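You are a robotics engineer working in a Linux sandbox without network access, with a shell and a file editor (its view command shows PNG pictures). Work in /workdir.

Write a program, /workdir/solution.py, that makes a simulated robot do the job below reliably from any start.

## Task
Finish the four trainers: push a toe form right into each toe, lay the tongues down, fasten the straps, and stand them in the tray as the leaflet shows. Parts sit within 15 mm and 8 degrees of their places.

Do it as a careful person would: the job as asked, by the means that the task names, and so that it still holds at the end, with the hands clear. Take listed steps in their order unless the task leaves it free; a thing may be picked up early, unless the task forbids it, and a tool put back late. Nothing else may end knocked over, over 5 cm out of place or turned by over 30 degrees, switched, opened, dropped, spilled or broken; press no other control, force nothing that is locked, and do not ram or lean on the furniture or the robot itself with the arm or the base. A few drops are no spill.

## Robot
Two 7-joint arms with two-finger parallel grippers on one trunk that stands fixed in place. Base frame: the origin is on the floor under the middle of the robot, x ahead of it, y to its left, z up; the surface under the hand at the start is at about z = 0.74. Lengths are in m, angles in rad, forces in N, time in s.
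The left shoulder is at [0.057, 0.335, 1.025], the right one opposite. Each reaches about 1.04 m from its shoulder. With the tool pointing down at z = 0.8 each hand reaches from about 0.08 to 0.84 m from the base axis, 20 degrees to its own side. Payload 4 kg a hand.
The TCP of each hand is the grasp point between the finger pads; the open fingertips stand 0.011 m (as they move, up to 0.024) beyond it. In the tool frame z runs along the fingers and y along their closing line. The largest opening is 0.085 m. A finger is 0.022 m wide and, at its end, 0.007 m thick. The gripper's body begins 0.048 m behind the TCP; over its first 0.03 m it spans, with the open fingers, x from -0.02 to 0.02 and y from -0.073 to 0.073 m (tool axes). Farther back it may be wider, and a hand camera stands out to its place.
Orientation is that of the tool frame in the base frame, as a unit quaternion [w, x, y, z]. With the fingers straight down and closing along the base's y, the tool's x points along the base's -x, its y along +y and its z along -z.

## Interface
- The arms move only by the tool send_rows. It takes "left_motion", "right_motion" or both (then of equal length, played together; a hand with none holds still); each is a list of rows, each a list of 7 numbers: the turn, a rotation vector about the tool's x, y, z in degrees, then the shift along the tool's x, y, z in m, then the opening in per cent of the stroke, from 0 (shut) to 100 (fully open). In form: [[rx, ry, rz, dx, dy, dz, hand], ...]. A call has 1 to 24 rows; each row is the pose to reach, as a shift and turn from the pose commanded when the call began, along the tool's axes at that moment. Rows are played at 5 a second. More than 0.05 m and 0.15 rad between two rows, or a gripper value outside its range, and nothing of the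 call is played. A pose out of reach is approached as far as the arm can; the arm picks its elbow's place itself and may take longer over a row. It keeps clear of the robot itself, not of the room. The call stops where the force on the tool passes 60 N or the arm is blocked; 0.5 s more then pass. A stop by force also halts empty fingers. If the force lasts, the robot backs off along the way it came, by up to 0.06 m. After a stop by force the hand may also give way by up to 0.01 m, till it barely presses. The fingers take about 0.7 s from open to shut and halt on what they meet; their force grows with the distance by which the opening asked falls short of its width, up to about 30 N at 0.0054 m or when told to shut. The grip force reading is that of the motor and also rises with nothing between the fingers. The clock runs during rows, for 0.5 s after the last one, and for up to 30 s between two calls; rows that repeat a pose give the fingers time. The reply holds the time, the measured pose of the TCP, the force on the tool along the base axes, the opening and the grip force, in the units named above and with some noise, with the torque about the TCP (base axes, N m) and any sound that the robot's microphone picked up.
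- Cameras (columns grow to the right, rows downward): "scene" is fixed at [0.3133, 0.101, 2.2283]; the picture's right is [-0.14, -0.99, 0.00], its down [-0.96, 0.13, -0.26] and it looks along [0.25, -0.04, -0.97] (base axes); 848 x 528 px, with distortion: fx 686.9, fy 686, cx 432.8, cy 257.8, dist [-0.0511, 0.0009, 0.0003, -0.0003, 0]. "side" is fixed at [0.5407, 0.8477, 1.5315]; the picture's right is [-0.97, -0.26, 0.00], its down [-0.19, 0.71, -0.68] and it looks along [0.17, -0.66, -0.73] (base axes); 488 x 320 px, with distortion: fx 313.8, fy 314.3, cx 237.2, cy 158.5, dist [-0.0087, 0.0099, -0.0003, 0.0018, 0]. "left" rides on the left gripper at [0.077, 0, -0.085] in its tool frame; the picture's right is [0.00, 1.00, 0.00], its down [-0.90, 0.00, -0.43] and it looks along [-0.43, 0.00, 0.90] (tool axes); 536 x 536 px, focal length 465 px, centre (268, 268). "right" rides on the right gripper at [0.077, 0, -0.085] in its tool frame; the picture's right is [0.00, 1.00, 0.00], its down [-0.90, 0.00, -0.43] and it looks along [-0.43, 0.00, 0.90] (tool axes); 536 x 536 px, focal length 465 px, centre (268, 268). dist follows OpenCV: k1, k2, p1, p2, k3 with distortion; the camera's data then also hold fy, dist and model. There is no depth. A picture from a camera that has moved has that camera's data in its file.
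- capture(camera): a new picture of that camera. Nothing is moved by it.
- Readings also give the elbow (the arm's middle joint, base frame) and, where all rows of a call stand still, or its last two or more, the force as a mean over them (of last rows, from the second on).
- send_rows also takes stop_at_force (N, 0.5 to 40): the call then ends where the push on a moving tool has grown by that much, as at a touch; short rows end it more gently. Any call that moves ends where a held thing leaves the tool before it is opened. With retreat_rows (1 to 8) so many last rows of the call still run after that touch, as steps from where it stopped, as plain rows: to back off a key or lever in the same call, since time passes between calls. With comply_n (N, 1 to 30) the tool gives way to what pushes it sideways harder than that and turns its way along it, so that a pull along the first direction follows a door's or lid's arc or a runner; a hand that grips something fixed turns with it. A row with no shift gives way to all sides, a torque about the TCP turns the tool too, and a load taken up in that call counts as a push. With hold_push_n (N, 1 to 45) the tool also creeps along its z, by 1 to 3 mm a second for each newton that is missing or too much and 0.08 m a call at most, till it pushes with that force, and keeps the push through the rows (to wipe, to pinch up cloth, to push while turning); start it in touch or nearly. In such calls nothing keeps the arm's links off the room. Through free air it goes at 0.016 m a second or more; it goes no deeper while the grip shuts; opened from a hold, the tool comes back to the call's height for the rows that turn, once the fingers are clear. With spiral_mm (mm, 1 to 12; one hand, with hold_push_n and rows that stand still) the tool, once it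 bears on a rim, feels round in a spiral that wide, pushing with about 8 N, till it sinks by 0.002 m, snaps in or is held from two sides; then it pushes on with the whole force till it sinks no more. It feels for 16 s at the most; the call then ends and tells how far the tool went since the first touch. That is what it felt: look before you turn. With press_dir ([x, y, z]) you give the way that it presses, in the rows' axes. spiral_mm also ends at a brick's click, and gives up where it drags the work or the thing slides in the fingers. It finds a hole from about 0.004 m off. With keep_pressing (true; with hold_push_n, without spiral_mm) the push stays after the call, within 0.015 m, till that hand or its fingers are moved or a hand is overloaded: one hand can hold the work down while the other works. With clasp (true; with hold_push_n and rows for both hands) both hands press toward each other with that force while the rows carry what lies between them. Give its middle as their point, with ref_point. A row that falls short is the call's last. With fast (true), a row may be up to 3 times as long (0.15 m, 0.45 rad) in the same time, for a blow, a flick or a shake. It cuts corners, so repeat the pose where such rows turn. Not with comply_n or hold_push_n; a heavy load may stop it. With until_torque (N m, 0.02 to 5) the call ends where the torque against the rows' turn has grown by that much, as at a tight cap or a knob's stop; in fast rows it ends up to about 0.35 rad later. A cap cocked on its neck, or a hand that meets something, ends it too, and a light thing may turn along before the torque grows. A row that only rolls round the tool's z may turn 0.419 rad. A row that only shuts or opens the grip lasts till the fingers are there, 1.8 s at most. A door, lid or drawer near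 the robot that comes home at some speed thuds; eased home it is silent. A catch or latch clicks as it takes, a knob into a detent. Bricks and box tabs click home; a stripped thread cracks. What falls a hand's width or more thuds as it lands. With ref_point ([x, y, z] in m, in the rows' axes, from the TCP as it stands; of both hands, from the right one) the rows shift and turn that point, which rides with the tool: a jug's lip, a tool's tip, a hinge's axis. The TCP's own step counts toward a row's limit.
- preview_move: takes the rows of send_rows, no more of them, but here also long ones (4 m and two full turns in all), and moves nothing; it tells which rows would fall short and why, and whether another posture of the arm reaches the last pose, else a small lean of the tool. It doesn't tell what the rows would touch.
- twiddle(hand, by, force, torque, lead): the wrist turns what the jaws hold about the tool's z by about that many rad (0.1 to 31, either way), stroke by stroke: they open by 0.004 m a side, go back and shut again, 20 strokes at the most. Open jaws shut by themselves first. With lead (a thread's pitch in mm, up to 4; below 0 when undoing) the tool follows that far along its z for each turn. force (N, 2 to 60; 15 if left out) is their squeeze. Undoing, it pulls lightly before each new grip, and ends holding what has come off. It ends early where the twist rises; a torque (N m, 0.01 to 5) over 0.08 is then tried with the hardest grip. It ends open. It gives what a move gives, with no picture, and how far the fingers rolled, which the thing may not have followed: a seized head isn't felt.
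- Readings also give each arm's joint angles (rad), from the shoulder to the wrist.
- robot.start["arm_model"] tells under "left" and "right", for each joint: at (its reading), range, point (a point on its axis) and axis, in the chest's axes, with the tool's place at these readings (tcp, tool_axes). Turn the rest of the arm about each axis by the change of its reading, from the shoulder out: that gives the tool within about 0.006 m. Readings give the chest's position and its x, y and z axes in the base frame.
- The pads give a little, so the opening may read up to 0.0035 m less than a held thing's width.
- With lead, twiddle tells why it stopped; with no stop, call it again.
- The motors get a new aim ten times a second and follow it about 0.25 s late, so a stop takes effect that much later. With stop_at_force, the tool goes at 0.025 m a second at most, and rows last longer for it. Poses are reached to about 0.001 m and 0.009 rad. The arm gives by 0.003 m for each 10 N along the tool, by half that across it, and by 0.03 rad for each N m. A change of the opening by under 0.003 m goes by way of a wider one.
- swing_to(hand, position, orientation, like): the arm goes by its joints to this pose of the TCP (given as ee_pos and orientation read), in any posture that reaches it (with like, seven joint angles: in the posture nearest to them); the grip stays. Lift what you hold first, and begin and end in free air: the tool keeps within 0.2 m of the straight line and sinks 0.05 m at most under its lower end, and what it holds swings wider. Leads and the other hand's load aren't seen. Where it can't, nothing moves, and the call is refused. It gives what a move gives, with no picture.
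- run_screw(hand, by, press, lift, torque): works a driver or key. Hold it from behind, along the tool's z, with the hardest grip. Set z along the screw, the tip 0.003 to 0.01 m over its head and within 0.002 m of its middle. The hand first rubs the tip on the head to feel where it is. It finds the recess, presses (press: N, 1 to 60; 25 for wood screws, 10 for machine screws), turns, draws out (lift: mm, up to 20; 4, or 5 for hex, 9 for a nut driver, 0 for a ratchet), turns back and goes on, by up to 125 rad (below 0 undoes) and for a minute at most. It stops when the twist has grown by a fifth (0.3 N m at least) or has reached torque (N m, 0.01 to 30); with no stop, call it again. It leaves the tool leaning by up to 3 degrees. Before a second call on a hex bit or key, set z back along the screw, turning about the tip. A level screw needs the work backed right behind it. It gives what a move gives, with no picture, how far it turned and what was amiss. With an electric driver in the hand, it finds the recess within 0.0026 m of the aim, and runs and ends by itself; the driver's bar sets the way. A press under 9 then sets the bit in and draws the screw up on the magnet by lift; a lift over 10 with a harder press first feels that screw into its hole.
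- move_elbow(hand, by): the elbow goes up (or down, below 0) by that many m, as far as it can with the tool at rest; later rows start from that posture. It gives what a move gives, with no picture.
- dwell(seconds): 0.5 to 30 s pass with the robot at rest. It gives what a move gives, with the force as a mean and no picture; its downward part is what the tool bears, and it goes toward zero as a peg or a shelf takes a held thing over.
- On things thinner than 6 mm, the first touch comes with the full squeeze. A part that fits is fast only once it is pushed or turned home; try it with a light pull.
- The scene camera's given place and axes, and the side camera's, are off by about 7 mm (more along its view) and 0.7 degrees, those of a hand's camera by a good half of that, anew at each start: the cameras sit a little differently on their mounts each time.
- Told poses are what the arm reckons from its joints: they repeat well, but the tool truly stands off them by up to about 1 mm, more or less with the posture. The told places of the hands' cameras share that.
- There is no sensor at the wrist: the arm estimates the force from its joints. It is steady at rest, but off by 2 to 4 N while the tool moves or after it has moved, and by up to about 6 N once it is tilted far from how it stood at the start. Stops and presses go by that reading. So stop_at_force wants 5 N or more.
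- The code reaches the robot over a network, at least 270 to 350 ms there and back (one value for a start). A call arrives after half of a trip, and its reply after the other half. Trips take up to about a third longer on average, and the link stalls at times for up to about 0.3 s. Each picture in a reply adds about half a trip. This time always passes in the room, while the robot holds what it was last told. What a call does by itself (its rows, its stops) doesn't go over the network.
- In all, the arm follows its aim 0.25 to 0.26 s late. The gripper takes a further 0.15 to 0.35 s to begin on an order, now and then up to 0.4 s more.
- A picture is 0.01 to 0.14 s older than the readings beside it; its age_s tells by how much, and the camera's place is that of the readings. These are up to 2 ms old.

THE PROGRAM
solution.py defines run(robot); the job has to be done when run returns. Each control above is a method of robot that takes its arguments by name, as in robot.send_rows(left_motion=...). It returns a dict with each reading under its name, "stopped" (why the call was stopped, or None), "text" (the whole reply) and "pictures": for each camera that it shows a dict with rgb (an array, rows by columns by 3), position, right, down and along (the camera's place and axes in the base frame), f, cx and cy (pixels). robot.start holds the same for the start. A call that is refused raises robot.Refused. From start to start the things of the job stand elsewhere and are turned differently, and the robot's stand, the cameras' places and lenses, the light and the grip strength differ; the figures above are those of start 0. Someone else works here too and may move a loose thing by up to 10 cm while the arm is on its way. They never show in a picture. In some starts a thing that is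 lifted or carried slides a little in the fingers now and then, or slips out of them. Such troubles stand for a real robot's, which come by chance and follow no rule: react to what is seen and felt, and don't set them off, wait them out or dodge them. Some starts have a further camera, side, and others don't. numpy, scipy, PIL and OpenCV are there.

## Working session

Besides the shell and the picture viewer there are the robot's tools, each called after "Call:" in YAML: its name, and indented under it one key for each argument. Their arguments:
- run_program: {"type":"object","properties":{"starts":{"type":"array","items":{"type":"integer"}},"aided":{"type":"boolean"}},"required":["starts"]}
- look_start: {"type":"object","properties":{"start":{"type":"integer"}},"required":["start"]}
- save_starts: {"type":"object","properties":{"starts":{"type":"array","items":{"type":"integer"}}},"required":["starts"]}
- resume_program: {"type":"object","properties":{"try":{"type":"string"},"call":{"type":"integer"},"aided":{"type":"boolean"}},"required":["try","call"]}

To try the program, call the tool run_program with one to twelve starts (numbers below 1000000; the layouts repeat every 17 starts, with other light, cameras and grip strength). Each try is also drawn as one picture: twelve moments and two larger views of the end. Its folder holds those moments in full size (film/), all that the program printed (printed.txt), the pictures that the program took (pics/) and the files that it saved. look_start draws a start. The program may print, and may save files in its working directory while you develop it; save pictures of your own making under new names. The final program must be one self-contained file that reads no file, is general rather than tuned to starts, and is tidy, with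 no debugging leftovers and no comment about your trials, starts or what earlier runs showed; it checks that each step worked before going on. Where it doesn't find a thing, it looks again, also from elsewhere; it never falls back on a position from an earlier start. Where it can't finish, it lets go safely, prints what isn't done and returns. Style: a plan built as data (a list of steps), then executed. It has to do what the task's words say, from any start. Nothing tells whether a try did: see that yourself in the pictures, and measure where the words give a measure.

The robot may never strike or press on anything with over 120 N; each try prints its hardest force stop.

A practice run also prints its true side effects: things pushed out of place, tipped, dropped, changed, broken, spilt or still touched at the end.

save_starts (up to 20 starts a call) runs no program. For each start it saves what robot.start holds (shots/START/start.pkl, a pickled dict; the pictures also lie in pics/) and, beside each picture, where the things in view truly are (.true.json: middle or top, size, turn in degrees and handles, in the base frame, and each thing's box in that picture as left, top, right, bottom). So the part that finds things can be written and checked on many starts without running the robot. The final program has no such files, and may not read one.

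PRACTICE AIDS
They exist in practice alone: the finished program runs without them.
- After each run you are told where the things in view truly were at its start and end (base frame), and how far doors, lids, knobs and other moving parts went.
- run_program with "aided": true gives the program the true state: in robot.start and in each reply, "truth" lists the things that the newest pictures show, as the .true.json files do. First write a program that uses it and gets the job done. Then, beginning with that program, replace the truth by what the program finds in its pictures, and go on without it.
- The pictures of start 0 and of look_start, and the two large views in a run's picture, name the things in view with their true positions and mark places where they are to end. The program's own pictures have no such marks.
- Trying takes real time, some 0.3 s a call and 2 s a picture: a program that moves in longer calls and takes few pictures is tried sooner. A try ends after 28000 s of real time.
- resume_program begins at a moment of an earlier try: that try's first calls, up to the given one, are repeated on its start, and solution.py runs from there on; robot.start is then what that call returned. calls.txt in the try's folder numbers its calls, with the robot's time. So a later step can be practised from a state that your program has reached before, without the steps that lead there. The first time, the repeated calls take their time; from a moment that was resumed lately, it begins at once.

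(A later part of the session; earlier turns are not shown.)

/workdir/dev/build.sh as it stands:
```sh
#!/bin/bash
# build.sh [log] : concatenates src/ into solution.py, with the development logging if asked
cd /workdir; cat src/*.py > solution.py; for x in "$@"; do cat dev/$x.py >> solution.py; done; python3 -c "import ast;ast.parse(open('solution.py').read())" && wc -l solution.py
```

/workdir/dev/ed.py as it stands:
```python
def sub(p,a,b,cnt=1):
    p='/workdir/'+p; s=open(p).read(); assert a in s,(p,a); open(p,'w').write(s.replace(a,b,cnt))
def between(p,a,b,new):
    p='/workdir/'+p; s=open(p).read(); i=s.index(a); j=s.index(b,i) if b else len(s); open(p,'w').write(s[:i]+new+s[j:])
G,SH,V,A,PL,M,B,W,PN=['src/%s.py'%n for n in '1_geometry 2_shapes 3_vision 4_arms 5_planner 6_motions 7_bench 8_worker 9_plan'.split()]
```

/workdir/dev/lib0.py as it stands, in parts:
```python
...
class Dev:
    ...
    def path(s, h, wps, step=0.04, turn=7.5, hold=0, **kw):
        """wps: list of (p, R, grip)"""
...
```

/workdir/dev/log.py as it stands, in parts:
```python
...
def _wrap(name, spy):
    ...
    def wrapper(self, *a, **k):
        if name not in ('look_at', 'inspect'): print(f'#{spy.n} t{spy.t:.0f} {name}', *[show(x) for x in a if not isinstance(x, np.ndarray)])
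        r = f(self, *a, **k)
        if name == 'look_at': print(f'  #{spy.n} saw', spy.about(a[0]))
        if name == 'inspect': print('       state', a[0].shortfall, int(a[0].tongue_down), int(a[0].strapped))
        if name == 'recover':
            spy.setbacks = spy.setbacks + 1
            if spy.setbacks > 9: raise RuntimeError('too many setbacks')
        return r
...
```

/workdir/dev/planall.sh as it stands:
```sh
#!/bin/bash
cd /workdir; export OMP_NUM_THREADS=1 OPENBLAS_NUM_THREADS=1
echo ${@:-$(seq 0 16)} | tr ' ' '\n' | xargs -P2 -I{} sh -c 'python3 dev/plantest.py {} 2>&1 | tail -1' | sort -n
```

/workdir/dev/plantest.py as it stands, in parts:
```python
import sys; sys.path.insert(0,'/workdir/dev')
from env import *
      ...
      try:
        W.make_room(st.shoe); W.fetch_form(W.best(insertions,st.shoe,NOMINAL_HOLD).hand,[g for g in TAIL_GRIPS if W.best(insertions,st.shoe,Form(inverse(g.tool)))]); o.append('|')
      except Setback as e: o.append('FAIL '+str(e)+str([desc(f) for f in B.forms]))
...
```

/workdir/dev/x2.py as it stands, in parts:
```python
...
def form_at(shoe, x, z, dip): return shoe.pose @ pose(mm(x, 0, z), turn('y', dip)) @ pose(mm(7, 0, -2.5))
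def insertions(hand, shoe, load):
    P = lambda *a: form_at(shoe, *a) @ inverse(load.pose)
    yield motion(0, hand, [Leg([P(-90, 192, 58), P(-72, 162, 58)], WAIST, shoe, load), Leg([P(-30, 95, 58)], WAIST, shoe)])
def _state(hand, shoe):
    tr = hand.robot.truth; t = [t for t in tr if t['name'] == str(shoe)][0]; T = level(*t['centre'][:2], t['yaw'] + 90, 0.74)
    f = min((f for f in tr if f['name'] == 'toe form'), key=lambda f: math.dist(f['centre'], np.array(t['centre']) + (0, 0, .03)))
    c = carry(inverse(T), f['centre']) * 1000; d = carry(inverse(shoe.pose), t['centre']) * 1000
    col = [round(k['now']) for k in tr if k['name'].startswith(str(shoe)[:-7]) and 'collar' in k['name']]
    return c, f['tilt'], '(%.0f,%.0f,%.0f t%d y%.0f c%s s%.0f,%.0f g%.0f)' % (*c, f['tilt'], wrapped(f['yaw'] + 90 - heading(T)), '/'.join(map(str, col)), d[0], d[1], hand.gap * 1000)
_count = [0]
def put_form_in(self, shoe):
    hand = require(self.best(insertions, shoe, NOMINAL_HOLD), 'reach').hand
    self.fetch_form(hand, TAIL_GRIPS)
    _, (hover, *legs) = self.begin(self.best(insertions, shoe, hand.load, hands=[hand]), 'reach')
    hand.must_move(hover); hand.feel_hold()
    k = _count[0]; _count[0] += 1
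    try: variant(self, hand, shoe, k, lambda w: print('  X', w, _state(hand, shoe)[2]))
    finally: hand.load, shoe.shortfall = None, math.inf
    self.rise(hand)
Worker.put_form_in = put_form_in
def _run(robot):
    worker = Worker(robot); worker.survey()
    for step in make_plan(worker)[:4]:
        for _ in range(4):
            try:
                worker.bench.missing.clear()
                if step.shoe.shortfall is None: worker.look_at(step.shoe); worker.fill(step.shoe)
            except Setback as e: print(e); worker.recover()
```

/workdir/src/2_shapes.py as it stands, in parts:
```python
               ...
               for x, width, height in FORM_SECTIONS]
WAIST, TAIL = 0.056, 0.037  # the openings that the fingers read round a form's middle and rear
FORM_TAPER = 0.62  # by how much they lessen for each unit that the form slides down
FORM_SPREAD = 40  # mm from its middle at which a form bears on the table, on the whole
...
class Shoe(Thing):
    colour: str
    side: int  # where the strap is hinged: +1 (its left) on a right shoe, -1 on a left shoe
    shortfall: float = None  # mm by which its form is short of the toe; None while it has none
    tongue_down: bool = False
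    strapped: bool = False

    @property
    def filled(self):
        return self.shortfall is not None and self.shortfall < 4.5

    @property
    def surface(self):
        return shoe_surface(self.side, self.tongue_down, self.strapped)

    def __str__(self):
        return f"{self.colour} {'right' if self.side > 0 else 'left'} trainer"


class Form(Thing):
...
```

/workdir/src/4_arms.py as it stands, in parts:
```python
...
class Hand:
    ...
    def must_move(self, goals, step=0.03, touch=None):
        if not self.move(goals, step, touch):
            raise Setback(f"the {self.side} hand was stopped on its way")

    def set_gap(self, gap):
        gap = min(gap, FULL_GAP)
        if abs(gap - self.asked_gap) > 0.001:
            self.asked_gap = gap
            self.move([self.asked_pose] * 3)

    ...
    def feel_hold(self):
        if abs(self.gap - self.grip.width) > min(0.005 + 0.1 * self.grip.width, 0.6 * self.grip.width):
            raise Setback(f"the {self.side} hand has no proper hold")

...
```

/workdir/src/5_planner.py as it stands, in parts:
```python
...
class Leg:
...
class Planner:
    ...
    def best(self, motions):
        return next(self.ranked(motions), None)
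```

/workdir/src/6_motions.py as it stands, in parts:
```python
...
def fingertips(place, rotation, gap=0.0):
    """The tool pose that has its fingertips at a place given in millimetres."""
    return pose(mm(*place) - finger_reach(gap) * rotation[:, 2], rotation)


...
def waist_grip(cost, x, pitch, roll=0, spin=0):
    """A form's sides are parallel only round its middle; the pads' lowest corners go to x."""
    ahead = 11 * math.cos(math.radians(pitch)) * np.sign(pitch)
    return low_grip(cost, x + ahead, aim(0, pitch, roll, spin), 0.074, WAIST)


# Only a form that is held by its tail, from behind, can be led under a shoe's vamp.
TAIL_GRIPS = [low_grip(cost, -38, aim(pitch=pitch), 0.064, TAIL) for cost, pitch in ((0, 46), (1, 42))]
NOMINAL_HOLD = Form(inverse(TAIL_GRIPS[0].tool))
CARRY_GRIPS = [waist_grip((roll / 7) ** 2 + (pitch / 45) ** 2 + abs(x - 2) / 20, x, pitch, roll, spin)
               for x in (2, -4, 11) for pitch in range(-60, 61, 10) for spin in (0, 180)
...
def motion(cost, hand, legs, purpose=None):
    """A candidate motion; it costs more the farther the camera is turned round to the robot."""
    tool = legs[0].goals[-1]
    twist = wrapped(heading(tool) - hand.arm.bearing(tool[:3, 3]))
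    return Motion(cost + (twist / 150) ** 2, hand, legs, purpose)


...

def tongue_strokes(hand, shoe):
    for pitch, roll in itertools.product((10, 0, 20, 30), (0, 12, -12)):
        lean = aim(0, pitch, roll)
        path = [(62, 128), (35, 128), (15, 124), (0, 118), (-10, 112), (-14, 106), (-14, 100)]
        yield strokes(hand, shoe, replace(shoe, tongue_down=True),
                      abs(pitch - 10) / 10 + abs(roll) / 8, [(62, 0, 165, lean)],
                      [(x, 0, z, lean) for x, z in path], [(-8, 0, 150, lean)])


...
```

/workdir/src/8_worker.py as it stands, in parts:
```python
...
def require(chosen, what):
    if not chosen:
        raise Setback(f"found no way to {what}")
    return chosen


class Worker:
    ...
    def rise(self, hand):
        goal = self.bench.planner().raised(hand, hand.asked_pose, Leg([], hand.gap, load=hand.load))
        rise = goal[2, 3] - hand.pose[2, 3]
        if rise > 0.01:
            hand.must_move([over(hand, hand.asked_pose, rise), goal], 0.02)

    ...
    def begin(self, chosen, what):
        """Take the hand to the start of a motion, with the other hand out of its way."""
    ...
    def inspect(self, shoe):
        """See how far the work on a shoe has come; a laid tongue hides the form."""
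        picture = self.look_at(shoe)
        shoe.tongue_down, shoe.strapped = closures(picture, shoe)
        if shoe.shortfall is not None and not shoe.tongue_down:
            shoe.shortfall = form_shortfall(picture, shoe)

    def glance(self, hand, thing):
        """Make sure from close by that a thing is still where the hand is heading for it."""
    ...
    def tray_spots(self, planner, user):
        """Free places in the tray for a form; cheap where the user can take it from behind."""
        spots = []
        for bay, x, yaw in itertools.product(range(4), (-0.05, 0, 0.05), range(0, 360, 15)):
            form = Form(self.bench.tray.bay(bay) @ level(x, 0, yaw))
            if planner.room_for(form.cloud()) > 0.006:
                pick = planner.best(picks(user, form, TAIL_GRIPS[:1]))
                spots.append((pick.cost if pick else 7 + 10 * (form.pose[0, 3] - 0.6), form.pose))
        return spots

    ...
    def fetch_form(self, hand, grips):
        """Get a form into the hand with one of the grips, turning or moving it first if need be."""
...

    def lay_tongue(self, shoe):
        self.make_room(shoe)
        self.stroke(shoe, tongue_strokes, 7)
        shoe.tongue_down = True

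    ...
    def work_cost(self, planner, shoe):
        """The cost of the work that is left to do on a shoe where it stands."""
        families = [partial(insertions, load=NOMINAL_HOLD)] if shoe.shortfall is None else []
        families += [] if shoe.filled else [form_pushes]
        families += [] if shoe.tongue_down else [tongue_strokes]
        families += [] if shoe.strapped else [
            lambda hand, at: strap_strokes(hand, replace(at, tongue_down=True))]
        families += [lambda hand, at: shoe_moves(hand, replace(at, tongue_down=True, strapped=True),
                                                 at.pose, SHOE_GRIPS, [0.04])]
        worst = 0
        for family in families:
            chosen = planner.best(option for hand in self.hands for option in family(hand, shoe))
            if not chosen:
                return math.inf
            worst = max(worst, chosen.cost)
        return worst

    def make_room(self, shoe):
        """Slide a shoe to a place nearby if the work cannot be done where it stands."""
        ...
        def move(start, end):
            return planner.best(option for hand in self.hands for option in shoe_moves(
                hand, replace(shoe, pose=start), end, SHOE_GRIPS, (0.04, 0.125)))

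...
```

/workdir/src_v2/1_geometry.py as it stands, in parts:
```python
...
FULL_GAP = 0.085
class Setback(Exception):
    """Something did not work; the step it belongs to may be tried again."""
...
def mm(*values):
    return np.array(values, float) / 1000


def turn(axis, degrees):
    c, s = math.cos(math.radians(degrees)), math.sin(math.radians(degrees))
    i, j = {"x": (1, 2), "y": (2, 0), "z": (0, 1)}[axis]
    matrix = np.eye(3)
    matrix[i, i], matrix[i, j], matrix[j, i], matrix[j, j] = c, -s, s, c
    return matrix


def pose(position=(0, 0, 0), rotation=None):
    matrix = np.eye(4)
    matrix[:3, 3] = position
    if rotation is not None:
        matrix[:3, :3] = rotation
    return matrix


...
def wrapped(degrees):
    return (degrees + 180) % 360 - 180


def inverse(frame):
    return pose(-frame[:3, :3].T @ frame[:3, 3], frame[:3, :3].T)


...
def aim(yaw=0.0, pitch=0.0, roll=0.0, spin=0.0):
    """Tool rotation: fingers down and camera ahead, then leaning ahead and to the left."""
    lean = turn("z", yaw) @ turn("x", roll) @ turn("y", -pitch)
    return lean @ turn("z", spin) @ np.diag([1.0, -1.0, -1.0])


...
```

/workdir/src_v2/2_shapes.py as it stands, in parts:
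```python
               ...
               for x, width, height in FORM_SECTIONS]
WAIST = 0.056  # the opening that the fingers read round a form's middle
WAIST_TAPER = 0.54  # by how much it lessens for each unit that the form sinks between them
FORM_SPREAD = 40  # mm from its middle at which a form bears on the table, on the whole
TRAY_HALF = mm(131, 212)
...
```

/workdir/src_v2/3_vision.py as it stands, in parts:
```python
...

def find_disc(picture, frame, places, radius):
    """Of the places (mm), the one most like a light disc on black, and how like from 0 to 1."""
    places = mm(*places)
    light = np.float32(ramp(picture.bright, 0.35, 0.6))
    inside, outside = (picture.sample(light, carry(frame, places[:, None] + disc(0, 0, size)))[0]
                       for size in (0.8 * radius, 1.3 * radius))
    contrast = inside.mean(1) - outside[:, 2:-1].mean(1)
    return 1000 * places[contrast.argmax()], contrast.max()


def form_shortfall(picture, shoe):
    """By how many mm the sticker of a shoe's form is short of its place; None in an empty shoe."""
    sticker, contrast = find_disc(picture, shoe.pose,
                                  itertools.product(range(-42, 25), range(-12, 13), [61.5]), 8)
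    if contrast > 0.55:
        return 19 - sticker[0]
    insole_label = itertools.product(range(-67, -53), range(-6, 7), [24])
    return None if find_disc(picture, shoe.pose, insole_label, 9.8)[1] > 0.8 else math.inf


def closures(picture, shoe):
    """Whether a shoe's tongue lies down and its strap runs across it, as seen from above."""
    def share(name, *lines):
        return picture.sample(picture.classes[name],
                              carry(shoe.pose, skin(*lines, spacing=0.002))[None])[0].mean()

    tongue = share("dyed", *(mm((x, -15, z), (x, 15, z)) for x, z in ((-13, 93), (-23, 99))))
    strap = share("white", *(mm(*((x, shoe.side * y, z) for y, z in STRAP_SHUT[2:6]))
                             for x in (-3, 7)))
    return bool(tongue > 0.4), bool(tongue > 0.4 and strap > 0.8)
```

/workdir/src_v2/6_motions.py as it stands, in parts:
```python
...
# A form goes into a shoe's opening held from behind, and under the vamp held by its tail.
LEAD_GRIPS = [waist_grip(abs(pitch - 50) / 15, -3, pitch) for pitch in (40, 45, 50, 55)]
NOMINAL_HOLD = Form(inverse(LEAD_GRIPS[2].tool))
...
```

```bash
cd /workdir && cp -r src src_v3 && cat > /tmp/e.py <<'E'
import sys; sys.path.insert(0,'/workdir/dev')
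from ed import *
sub(SH,"""WAIST, TAIL = 0.056, 0.037  # the openings that the fingers read round a form's middle and rear
FORM_TAPER = 0.62  # by how much they lessen for each unit that the form slides down""",
"""WAIST = 0.056  # the opening that the fingers read round a form's middle
FORM_TAPER = 0.62  # by how much it lessens for each unit that the form slides down
FORK = 0.038  # the opening that fits round a form's rear without squeezing it""")
sub(SH,"""    tongue_down: bool = False
    strapped: bool = False

    @property
    def filled(self):
        return self.shortfall is not None and self.shortfall < 4.5
""","""    skew: float = 0.0  # mm by which the form's sticker lies left of the middle
    tongue_down: bool = False
    strapped: bool = False

    @property
    def filled(self):
        return self.shortfall is not None and self.shortfall < 4.5 and abs(self.skew) < 5.5
""")
between(V,"\n\n\n\ndef find_disc","def find_disc","\n\n\n")
between(V,"def form_shortfall","def closures",'''def form_offset(picture, shoe):
    """By how many mm a form's sticker is short of its place (None in an empty shoe) and aside."""
    sticker, contrast = find_disc(picture, shoe.pose,
                                  itertools.product(range(-42, 25), range(-16, 17), [61.5]), 8)
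    if contrast > 0.55:
        return 19 - sticker[0], sticker[1]
    insole_label = itertools.product(range(-67, -53), range(-6, 7), [24])
    return None if find_disc(picture, shoe.pose, insole_label, 9.8)[1] > 0.8 else math.inf, 0.0


''')
between(M,"# Only a form that is held by its tail","CARRY_GRIPS",'''# Only a form that is held from behind can be led nose first into a shoe.
LEAD_GRIPS = [waist_grip((50 - pitch) / 15, -7, pitch) for pitch in (50, 45, 40)]
NOMINAL_HOLD = Form(inverse(LEAD_GRIPS[0].tool))
''')
between(M,"def insertions","def tongue_strokes",'''def insertions(hand, shoe, load):
    """Lodge a form nose first between the collars, then fork its tail and ease it through."""
    def waist_at(*points):
        return [shoe.pose @ pose(mm(x, 0, z), turn("y", dip)) @ pose(mm(7, 0, -2.5))
                @ inverse(load.pose) for x, z, dip in points]

    def tips_at(*points):
        return [shoe.pose @ fingertips((x, 0, z), aim(pitch=pitch), FORK) for x, z, pitch in points]

    yield motion(0, hand, [
        Leg(waist_at((-84, 182, 58), (-72, 162, 58)), WAIST, shoe, load),
        Leg(waist_at((-30, 95, 58), (-30.5, 92.5, 52), (-34, 92.5, 46)), WAIST, shoe),
        Leg(tips_at((-47.5, 116, 4)), WAIST + 0.008, shoe),
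        Leg(tips_at((-41, 102, 4), (-39, 89, 8), (-36, 85, 12)), FORK, shoe),
        Leg(tips_at((-50, 125, 8)), FORK + 0.010, shoe)])


def strokes(hand, shoe, after, cost, lead, stroke, leave, gaps=(0, 0)):
    """Fingers come in, feel their way on a shoe and go on briskly; points are (x, y, z, rotation)."""
    def leg(points, gap, work):
        return Leg([shoe.pose @ fingertips(point[:3], point[3], gaps[0]) for point in points],
                   gap, work)

    return motion(cost, hand, [leg(lead, gaps[0], shoe), leg(stroke, gaps[0], after),
                               leg(leave, gaps[1], after)])


def heel_strokes(hand, shoe):
    """One finger of the open hand slips down between heel and form and edges the form on."""
    for spin, pitch in itertools.product((90, -90), (0, 6)):
        def pad_at(*points):
            return [(x - 500 * FULL_GAP, 0, z - 500 * FULL_GAP * math.radians(pitch),
                     aim(0, pitch, 0, spin)) for x, z in points]

        yield strokes(hand, shoe, shoe, pitch / 3, pad_at((-83, 122)),
                      pad_at((-83, 77), (-94, 74), (-94, 63), (-84, 60), (-70, 52), (-44, 52)),
                      pad_at((-50, 55), (-50, 125)), (FULL_GAP, FULL_GAP))


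def form_pushes(hand, shoe):
    """Shut fingers meet a form's tail, steer it to the middle and run on a little past the toe."""
    meeting, aside = -22 - min(shoe.shortfall or 0, 44), np.clip(1.3 * shoe.skew, -7, 7)
    for pitch in (0, 6, -6, 12):
        lean = aim(pitch=pitch)
        behind = min(meeting, -45)
        yield strokes(hand, shoe, shoe, abs(pitch) / 6, [(behind, 0, 122, lean)],
                      [(behind, 0, 52, lean), (meeting, aside, 50, lean)],
                      [(-8, 0, 50, lean)] * 3 + [(-22, 0, 52, lean), (-28, 0, 125, lean)])


def form_presses(hand, shoe):
    """The fingers open between heel and form, and so press it home without pushing the shoe."""
    for spin, pitch in itertools.product((90, -90), (0, 6)):
        lean = aim(0, pitch, 0, spin)
        yield strokes(hand, shoe, shoe, pitch / 3, [(-55, 0, 122, lean)],
                      [(-55, 0, 55, lean), (-41, 0, 55, lean)], [(-41, 0, 125, lean)], (0, 0.052))


''')
sub(W,"shoe.shortfall = form_shortfall(picture, shoe)","shoe.shortfall, shoe.skew = form_offset(picture, shoe)")
sub(W,"TAIL_GRIPS[:1]","LEAD_GRIPS[:1]")
between(W,"    def put_form_in","    def lay_tongue",'''    def put_form_in(self, shoe):
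        hand = require(self.best(insertions, shoe, NOMINAL_HOLD), f"reach into the {shoe}").hand
        self.fetch_form(hand, [grip for grip in LEAD_GRIPS if self.best(
            insertions, shoe, Form(inverse(grip.tool)), hands=[hand])])
        planned, chosen = hand.load.pose, self.best(insertions, shoe, hand.load, hands=[hand])
        _, (hover, lodge, fork, ease, away, _) = self.begin(chosen, f"reach into the {shoe}")
        hand.must_move(hover[:1])
        self.glance(hand, shoe)
        hand.must_move(hover[1:], 0.012)
        hand.feel_hold()
        lodge = lodge @ planned @ inverse(hand.load.pose)
        if not hand.move(lodge, 0.005, touch=8) and hand.pose[2, 3] > lodge[0][2, 3] + 0.008:
            hand.move(hover[::-1], 0.008)
            raise Setback(f"the form did not go into the {shoe}")
        hand.load, shoe.shortfall = None, math.inf
        for leg, touch in zip(chosen.legs[2:5], (None, 10, None)):
            hand.set_gap(leg.gap)
            hand.move(leg.goals, 0.005 if touch else 0.008, touch)
        self.rise(hand)

    # Work on a shoe

    def stroke(self, shoe, family, force):
        chosen = self.best(family, shoe)
        hand, (lead, stroke, away, _) = self.begin(chosen, f"work on the {shoe}")
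        hand.must_move(lead)
        self.glance(hand, shoe)
        hand.move(stroke, 0.005, touch=force)
        if math.dist(hand.pose[:3, 3], stroke[-1][:3, 3]) < 0.015:
            hand.set_gap(chosen.legs[2].gap)
            hand.set_gap(chosen.legs[1].gap)
            hand.must_move(away, 0.02)
        self.rise(hand)

    def fill(self, shoe):
        self.make_room(shoe)
        if shoe.shortfall is None:
            self.put_form_in(shoe)
        elif shoe.shortfall > 44:
            self.stroke(shoe, heel_strokes, 9)
        else:
            stuck = 4.5 < shoe.shortfall < 25
            self.stroke(shoe, form_presses if stuck else form_pushes, 9)

''')
sub(W,"families += [] if shoe.filled else [form_pushes]","families += [] if shoe.filled else [heel_strokes, form_pushes, form_presses]")
sub('dev/plantest.py','TAIL_GRIPS','LEAD_GRIPS')
sub('dev/log.py',"spy.setbacks > 9","spy.setbacks > 14")
sub('dev/log.py',"a[0].shortfall, int","a[0].shortfall, a[0].skew, int")
sub('dev/log.py',""" tilt {f['tilt']}\"""",""" t{f['tilt']} y{wrapped(f['yaw'] - t['yaw']):.0f}\"""")
E
python3 /tmp/e.py && dev/build.sh log && time dev/planall.sh
```

```text
1951 solution.py
0 Pl0.3 Dl3.0 Pl1.5 | Pl2.0 | Nr5.3(37) Pr0.6 Dr1.3 Pr1.2 | Nr1.6(57) Pr0.9 Dr7.7 Pl0.8 Dl2.2 Pr1.2 | Mr1.3[73,390,h125] Mr1.1[73,147,h40] Ml2.0[73,418,h125] Ml1.1[73,168,h40] 10s 0s
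1 Ml0.1[73,20,h8] Pl1.6 Dl1.8 Pl1.5 | Nl3.6(13) Nl2.7(28) Pl1.0 Dl1.6 Pl1.4 | Pr0.1 | Nr6.4(50) Pr0.6 | Mr1.3[73,407,h125] Mr1.1[73,130,h40] Ml2.1[73,414,h125] Ml1.1[73,123,h40] 15s 0s
2 Pl0.5 Dl1.4 Pl1.3 | Nl1.1(42) Pl0.6 Dl3.3 Pl1.5 | Pr0.0 | Nr0.9(42) Pr0.3 Dr1.5 Pr1.2 | Mr1.4[73,414,h125] Mr1.1[73,142,h40] Ml2.1[73,406,h125] Ml1.1[73,141,h40] 10s 0s
3 Pl2.5 Dl7.6 Pr0.5 Dr2.7 Pl1.6 | Nl1.5(42) Pl0.6 | Pr1.4 Dr3.3 Pr1.6 | Nr1.4(28) Pr3.7 | Mr1.3[73,394,h125] Mr1.1[73,127,h40] Ml2.0[73,451,h125] Ml1.1[73,159,h40] 8s 0s
4 Pl0.1 | Nl6.7(50) Pl1.0 Dl1.5 Pl1.2 | Nr2.9(38) Pr1.5 Dr1.3 Pr1.2 | Nr1.2(42) Pr0.5 Dr7.7 Pl0.7 Dl2.2 Pr1.3 | Mr1.5[73,356,h125] Mr1.1[73,140,h40] Ml2.1[73,448,h125] Ml1.1[73,136,h40] 12s 0s
5 Pl0.0 | Nl7.2(37) Pl1.7 Dl1.4 Pl1.2 | Nr2.5(28) Pr0.7 Dr1.4 Pr1.3 | Nr1.2(57) Pr0.5 Dr7.9 Pl0.7 Dl2.2 Pr1.2 | Mr1.4[73,406,h125] Mr1.1[73,149,h40] Ml2.0[73,356,h125] Ml1.1[73,126,h40] 12s 0s
6 Ml0.1[73,15,h8] Nl3.4(28) Pl2.5 Dl8.4 Pl1.0 Dl2.5 Pl1.5 | Nl6.7(0) Nl2.1(56) Pl1.3 Dl8.2 Pr0.9 Dr2.3 Pl1.3 | Pr0.5 Dr1.4 Pr1.3 | Nr3.2(38) Nr1.9(28) Pr0.1 | Mr1.4[73,369,h125] Mr1.1[73,137,h40] Ml2.0[73,372,h125] Ml1.1[73,121,h40] 52s 0s
7 Pl4.0 Dl1.4 Pl1.3 | Nl4.0(42) Pl2.3 Dl8.2 Pl0.8 Dl3.2 Pl1.6 | Pr0.8 Dr1.6 Pr1.3 | Nr1.2(43) Pr0.5 Dr7.7 Pl0.7 Dl2.2 Pr1.2 | Mr0.4[73,252,h40] Ml1.4[73,208,h35] Mr1.7[73,378,h40] Ml1.7[73,104,h35] Ml1.4[73,448,h125] Mr1.4[73,0,h35] Ml3.1[73,464,h125] 14s 3s
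8 Pl0.4 Dl7.9 Pr0.8 Dr2.3 Pl1.3 | Nl2.2(57) Pl1.6 Dl8.2 Pr0.8 Dr2.3 Pl1.3 | Pr0.3 | Nr6.5(12) Nr1.9(28) Pr3.1 | Mr1.5[73,387,h125] Mr1.1[73,129,h40] Ml2.1[73,415,h125] Ml1.1[73,143,h40] 14s 0s
9 Pl0.6 Dl3.2 Pl1.6 | Nl1.0(56) Pl0.4 Dl3.0 Pl1.5 | Nr1.5(57) Pr0.9 Dr7.6 Pl0.8 Dl2.1 Pr1.2 | Nr1.2(43) Pr0.6 Dr3.2 Pr1.6 | Mr1.3[73,370,h125] Mr1.1[73,125,h40] Ml2.2[73,486,h125] Ml1.1[73,141,h40] 14s 0s
10 Ml0.4[73,0,h8] Pl0.8 Dl8.3 Pl0.8 Dl3.2 Pl1.6 | Nl2.7(42) Pl2.0 Dl8.0 Pl0.7 Dl2.6 Pl1.6 | Pr1.1 Dr7.9 Pl0.7 Dl2.2 Pr1.2 | Nr4.6(38) Pr2.1 Dr1.3 Pr1.3 | Mr1.4[73,403,h125] Mr1.1[73,158,h40] Ml2.1[73,432,h125] Ml1.1[73,135,h40] 17s 0s
11 Pl3.3 Dl1.7 Pl1.6 | Nl1.2(56) Pl0.5 Dl3.2 Pl1.6 | Nr1.0(56) Pr0.4 Dr3.0 Pr1.6 | Nr1.9(42) Pr0.2 | Mr1.3[73,385,h125] Mr1.1[73,150,h40] Ml2.0[73,375,h125] Ml1.1[73,136,h40] 11s 0s
12 Pl0.5 Dl3.2 Pl1.6 | Nl1.1(42) Pl0.3 Dl1.5 Pl1.2 | Nr1.2(56) Pr1.0 Dr3.5 Pr1.5 | Mr3.5[8,60,h0] Nr2.1(57) Pr1.3 Dr2.9 Pr1.5 | Mr1.3[73,386,h125] Mr1.1[73,170,h40] Ml2.0[73,410,h125] Ml1.1[73,147,h40] 16s 0s
13 Pl0.5 Dl8.0 Pr0.9 Dr2.4 Pl1.3 | Nl2.5(42) Pl1.5 Dl8.0 Pr0.9 Dr2.4 Pl1.4 | Pr0.9 Dr8.4 Pl0.8 Dl2.2 Pr1.2 | Nr1.5(56) Pr2.3 Dr2.8 Pr1.5 | Mr1.4[73,367,h125] Mr1.1[73,145,h40] Ml2.0[73,389,h125] Ml1.1[73,133,h40] 14s 0s
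14 Nl1.6(28) Pl0.9 Dl7.6 Pr1.6 Dr2.7 Pl1.6 | Nl1.0(56) Pl0.3 Dl3.1 Pl1.5 | Nr1.2(28) Pr3.2 | Mr0.5[73,30,h8] Nr2.0(42) Pr1.3 Dr7.4 Pl0.5 Dl2.8 Pr1.5 | Mr1.3[73,367,h125] Mr1.1[73,125,h40] Ml2.0[73,415,h125] Ml1.1[73,149,h40] 20s 0s
15 Pl0.5 Dl3.3 Pl1.5 | Pl1.4 Dl4.1 Pl1.5 | Pr0.2 | Mr0.1[73,30,h8] Pr0.2 | Ml2.3[73,447,h40] Mr2.9[73,497,h40] Ml2.3[73,448,h125] Ml2.9[73,472,h125] 7s 1s
16 Pl4.5 Dl1.8 Pl1.5 | Nl1.2(56) Pl1.1 Dl3.7 Pl1.5 | Nr1.7(28) Pr1.0 Dr1.6 Pr1.3 | Nr3.4(43) Pr2.4 Dr7.5 Pl0.8 Dl2.2 Pr1.3 | Mr1.3[73,396,h125] Mr1.1[73,156,h40] Ml2.0[73,434,h125] Ml1.1[73,148,h40] 13s 0s
real	2m17.965s
user	4m30.142s
sys	0m1.293s
```

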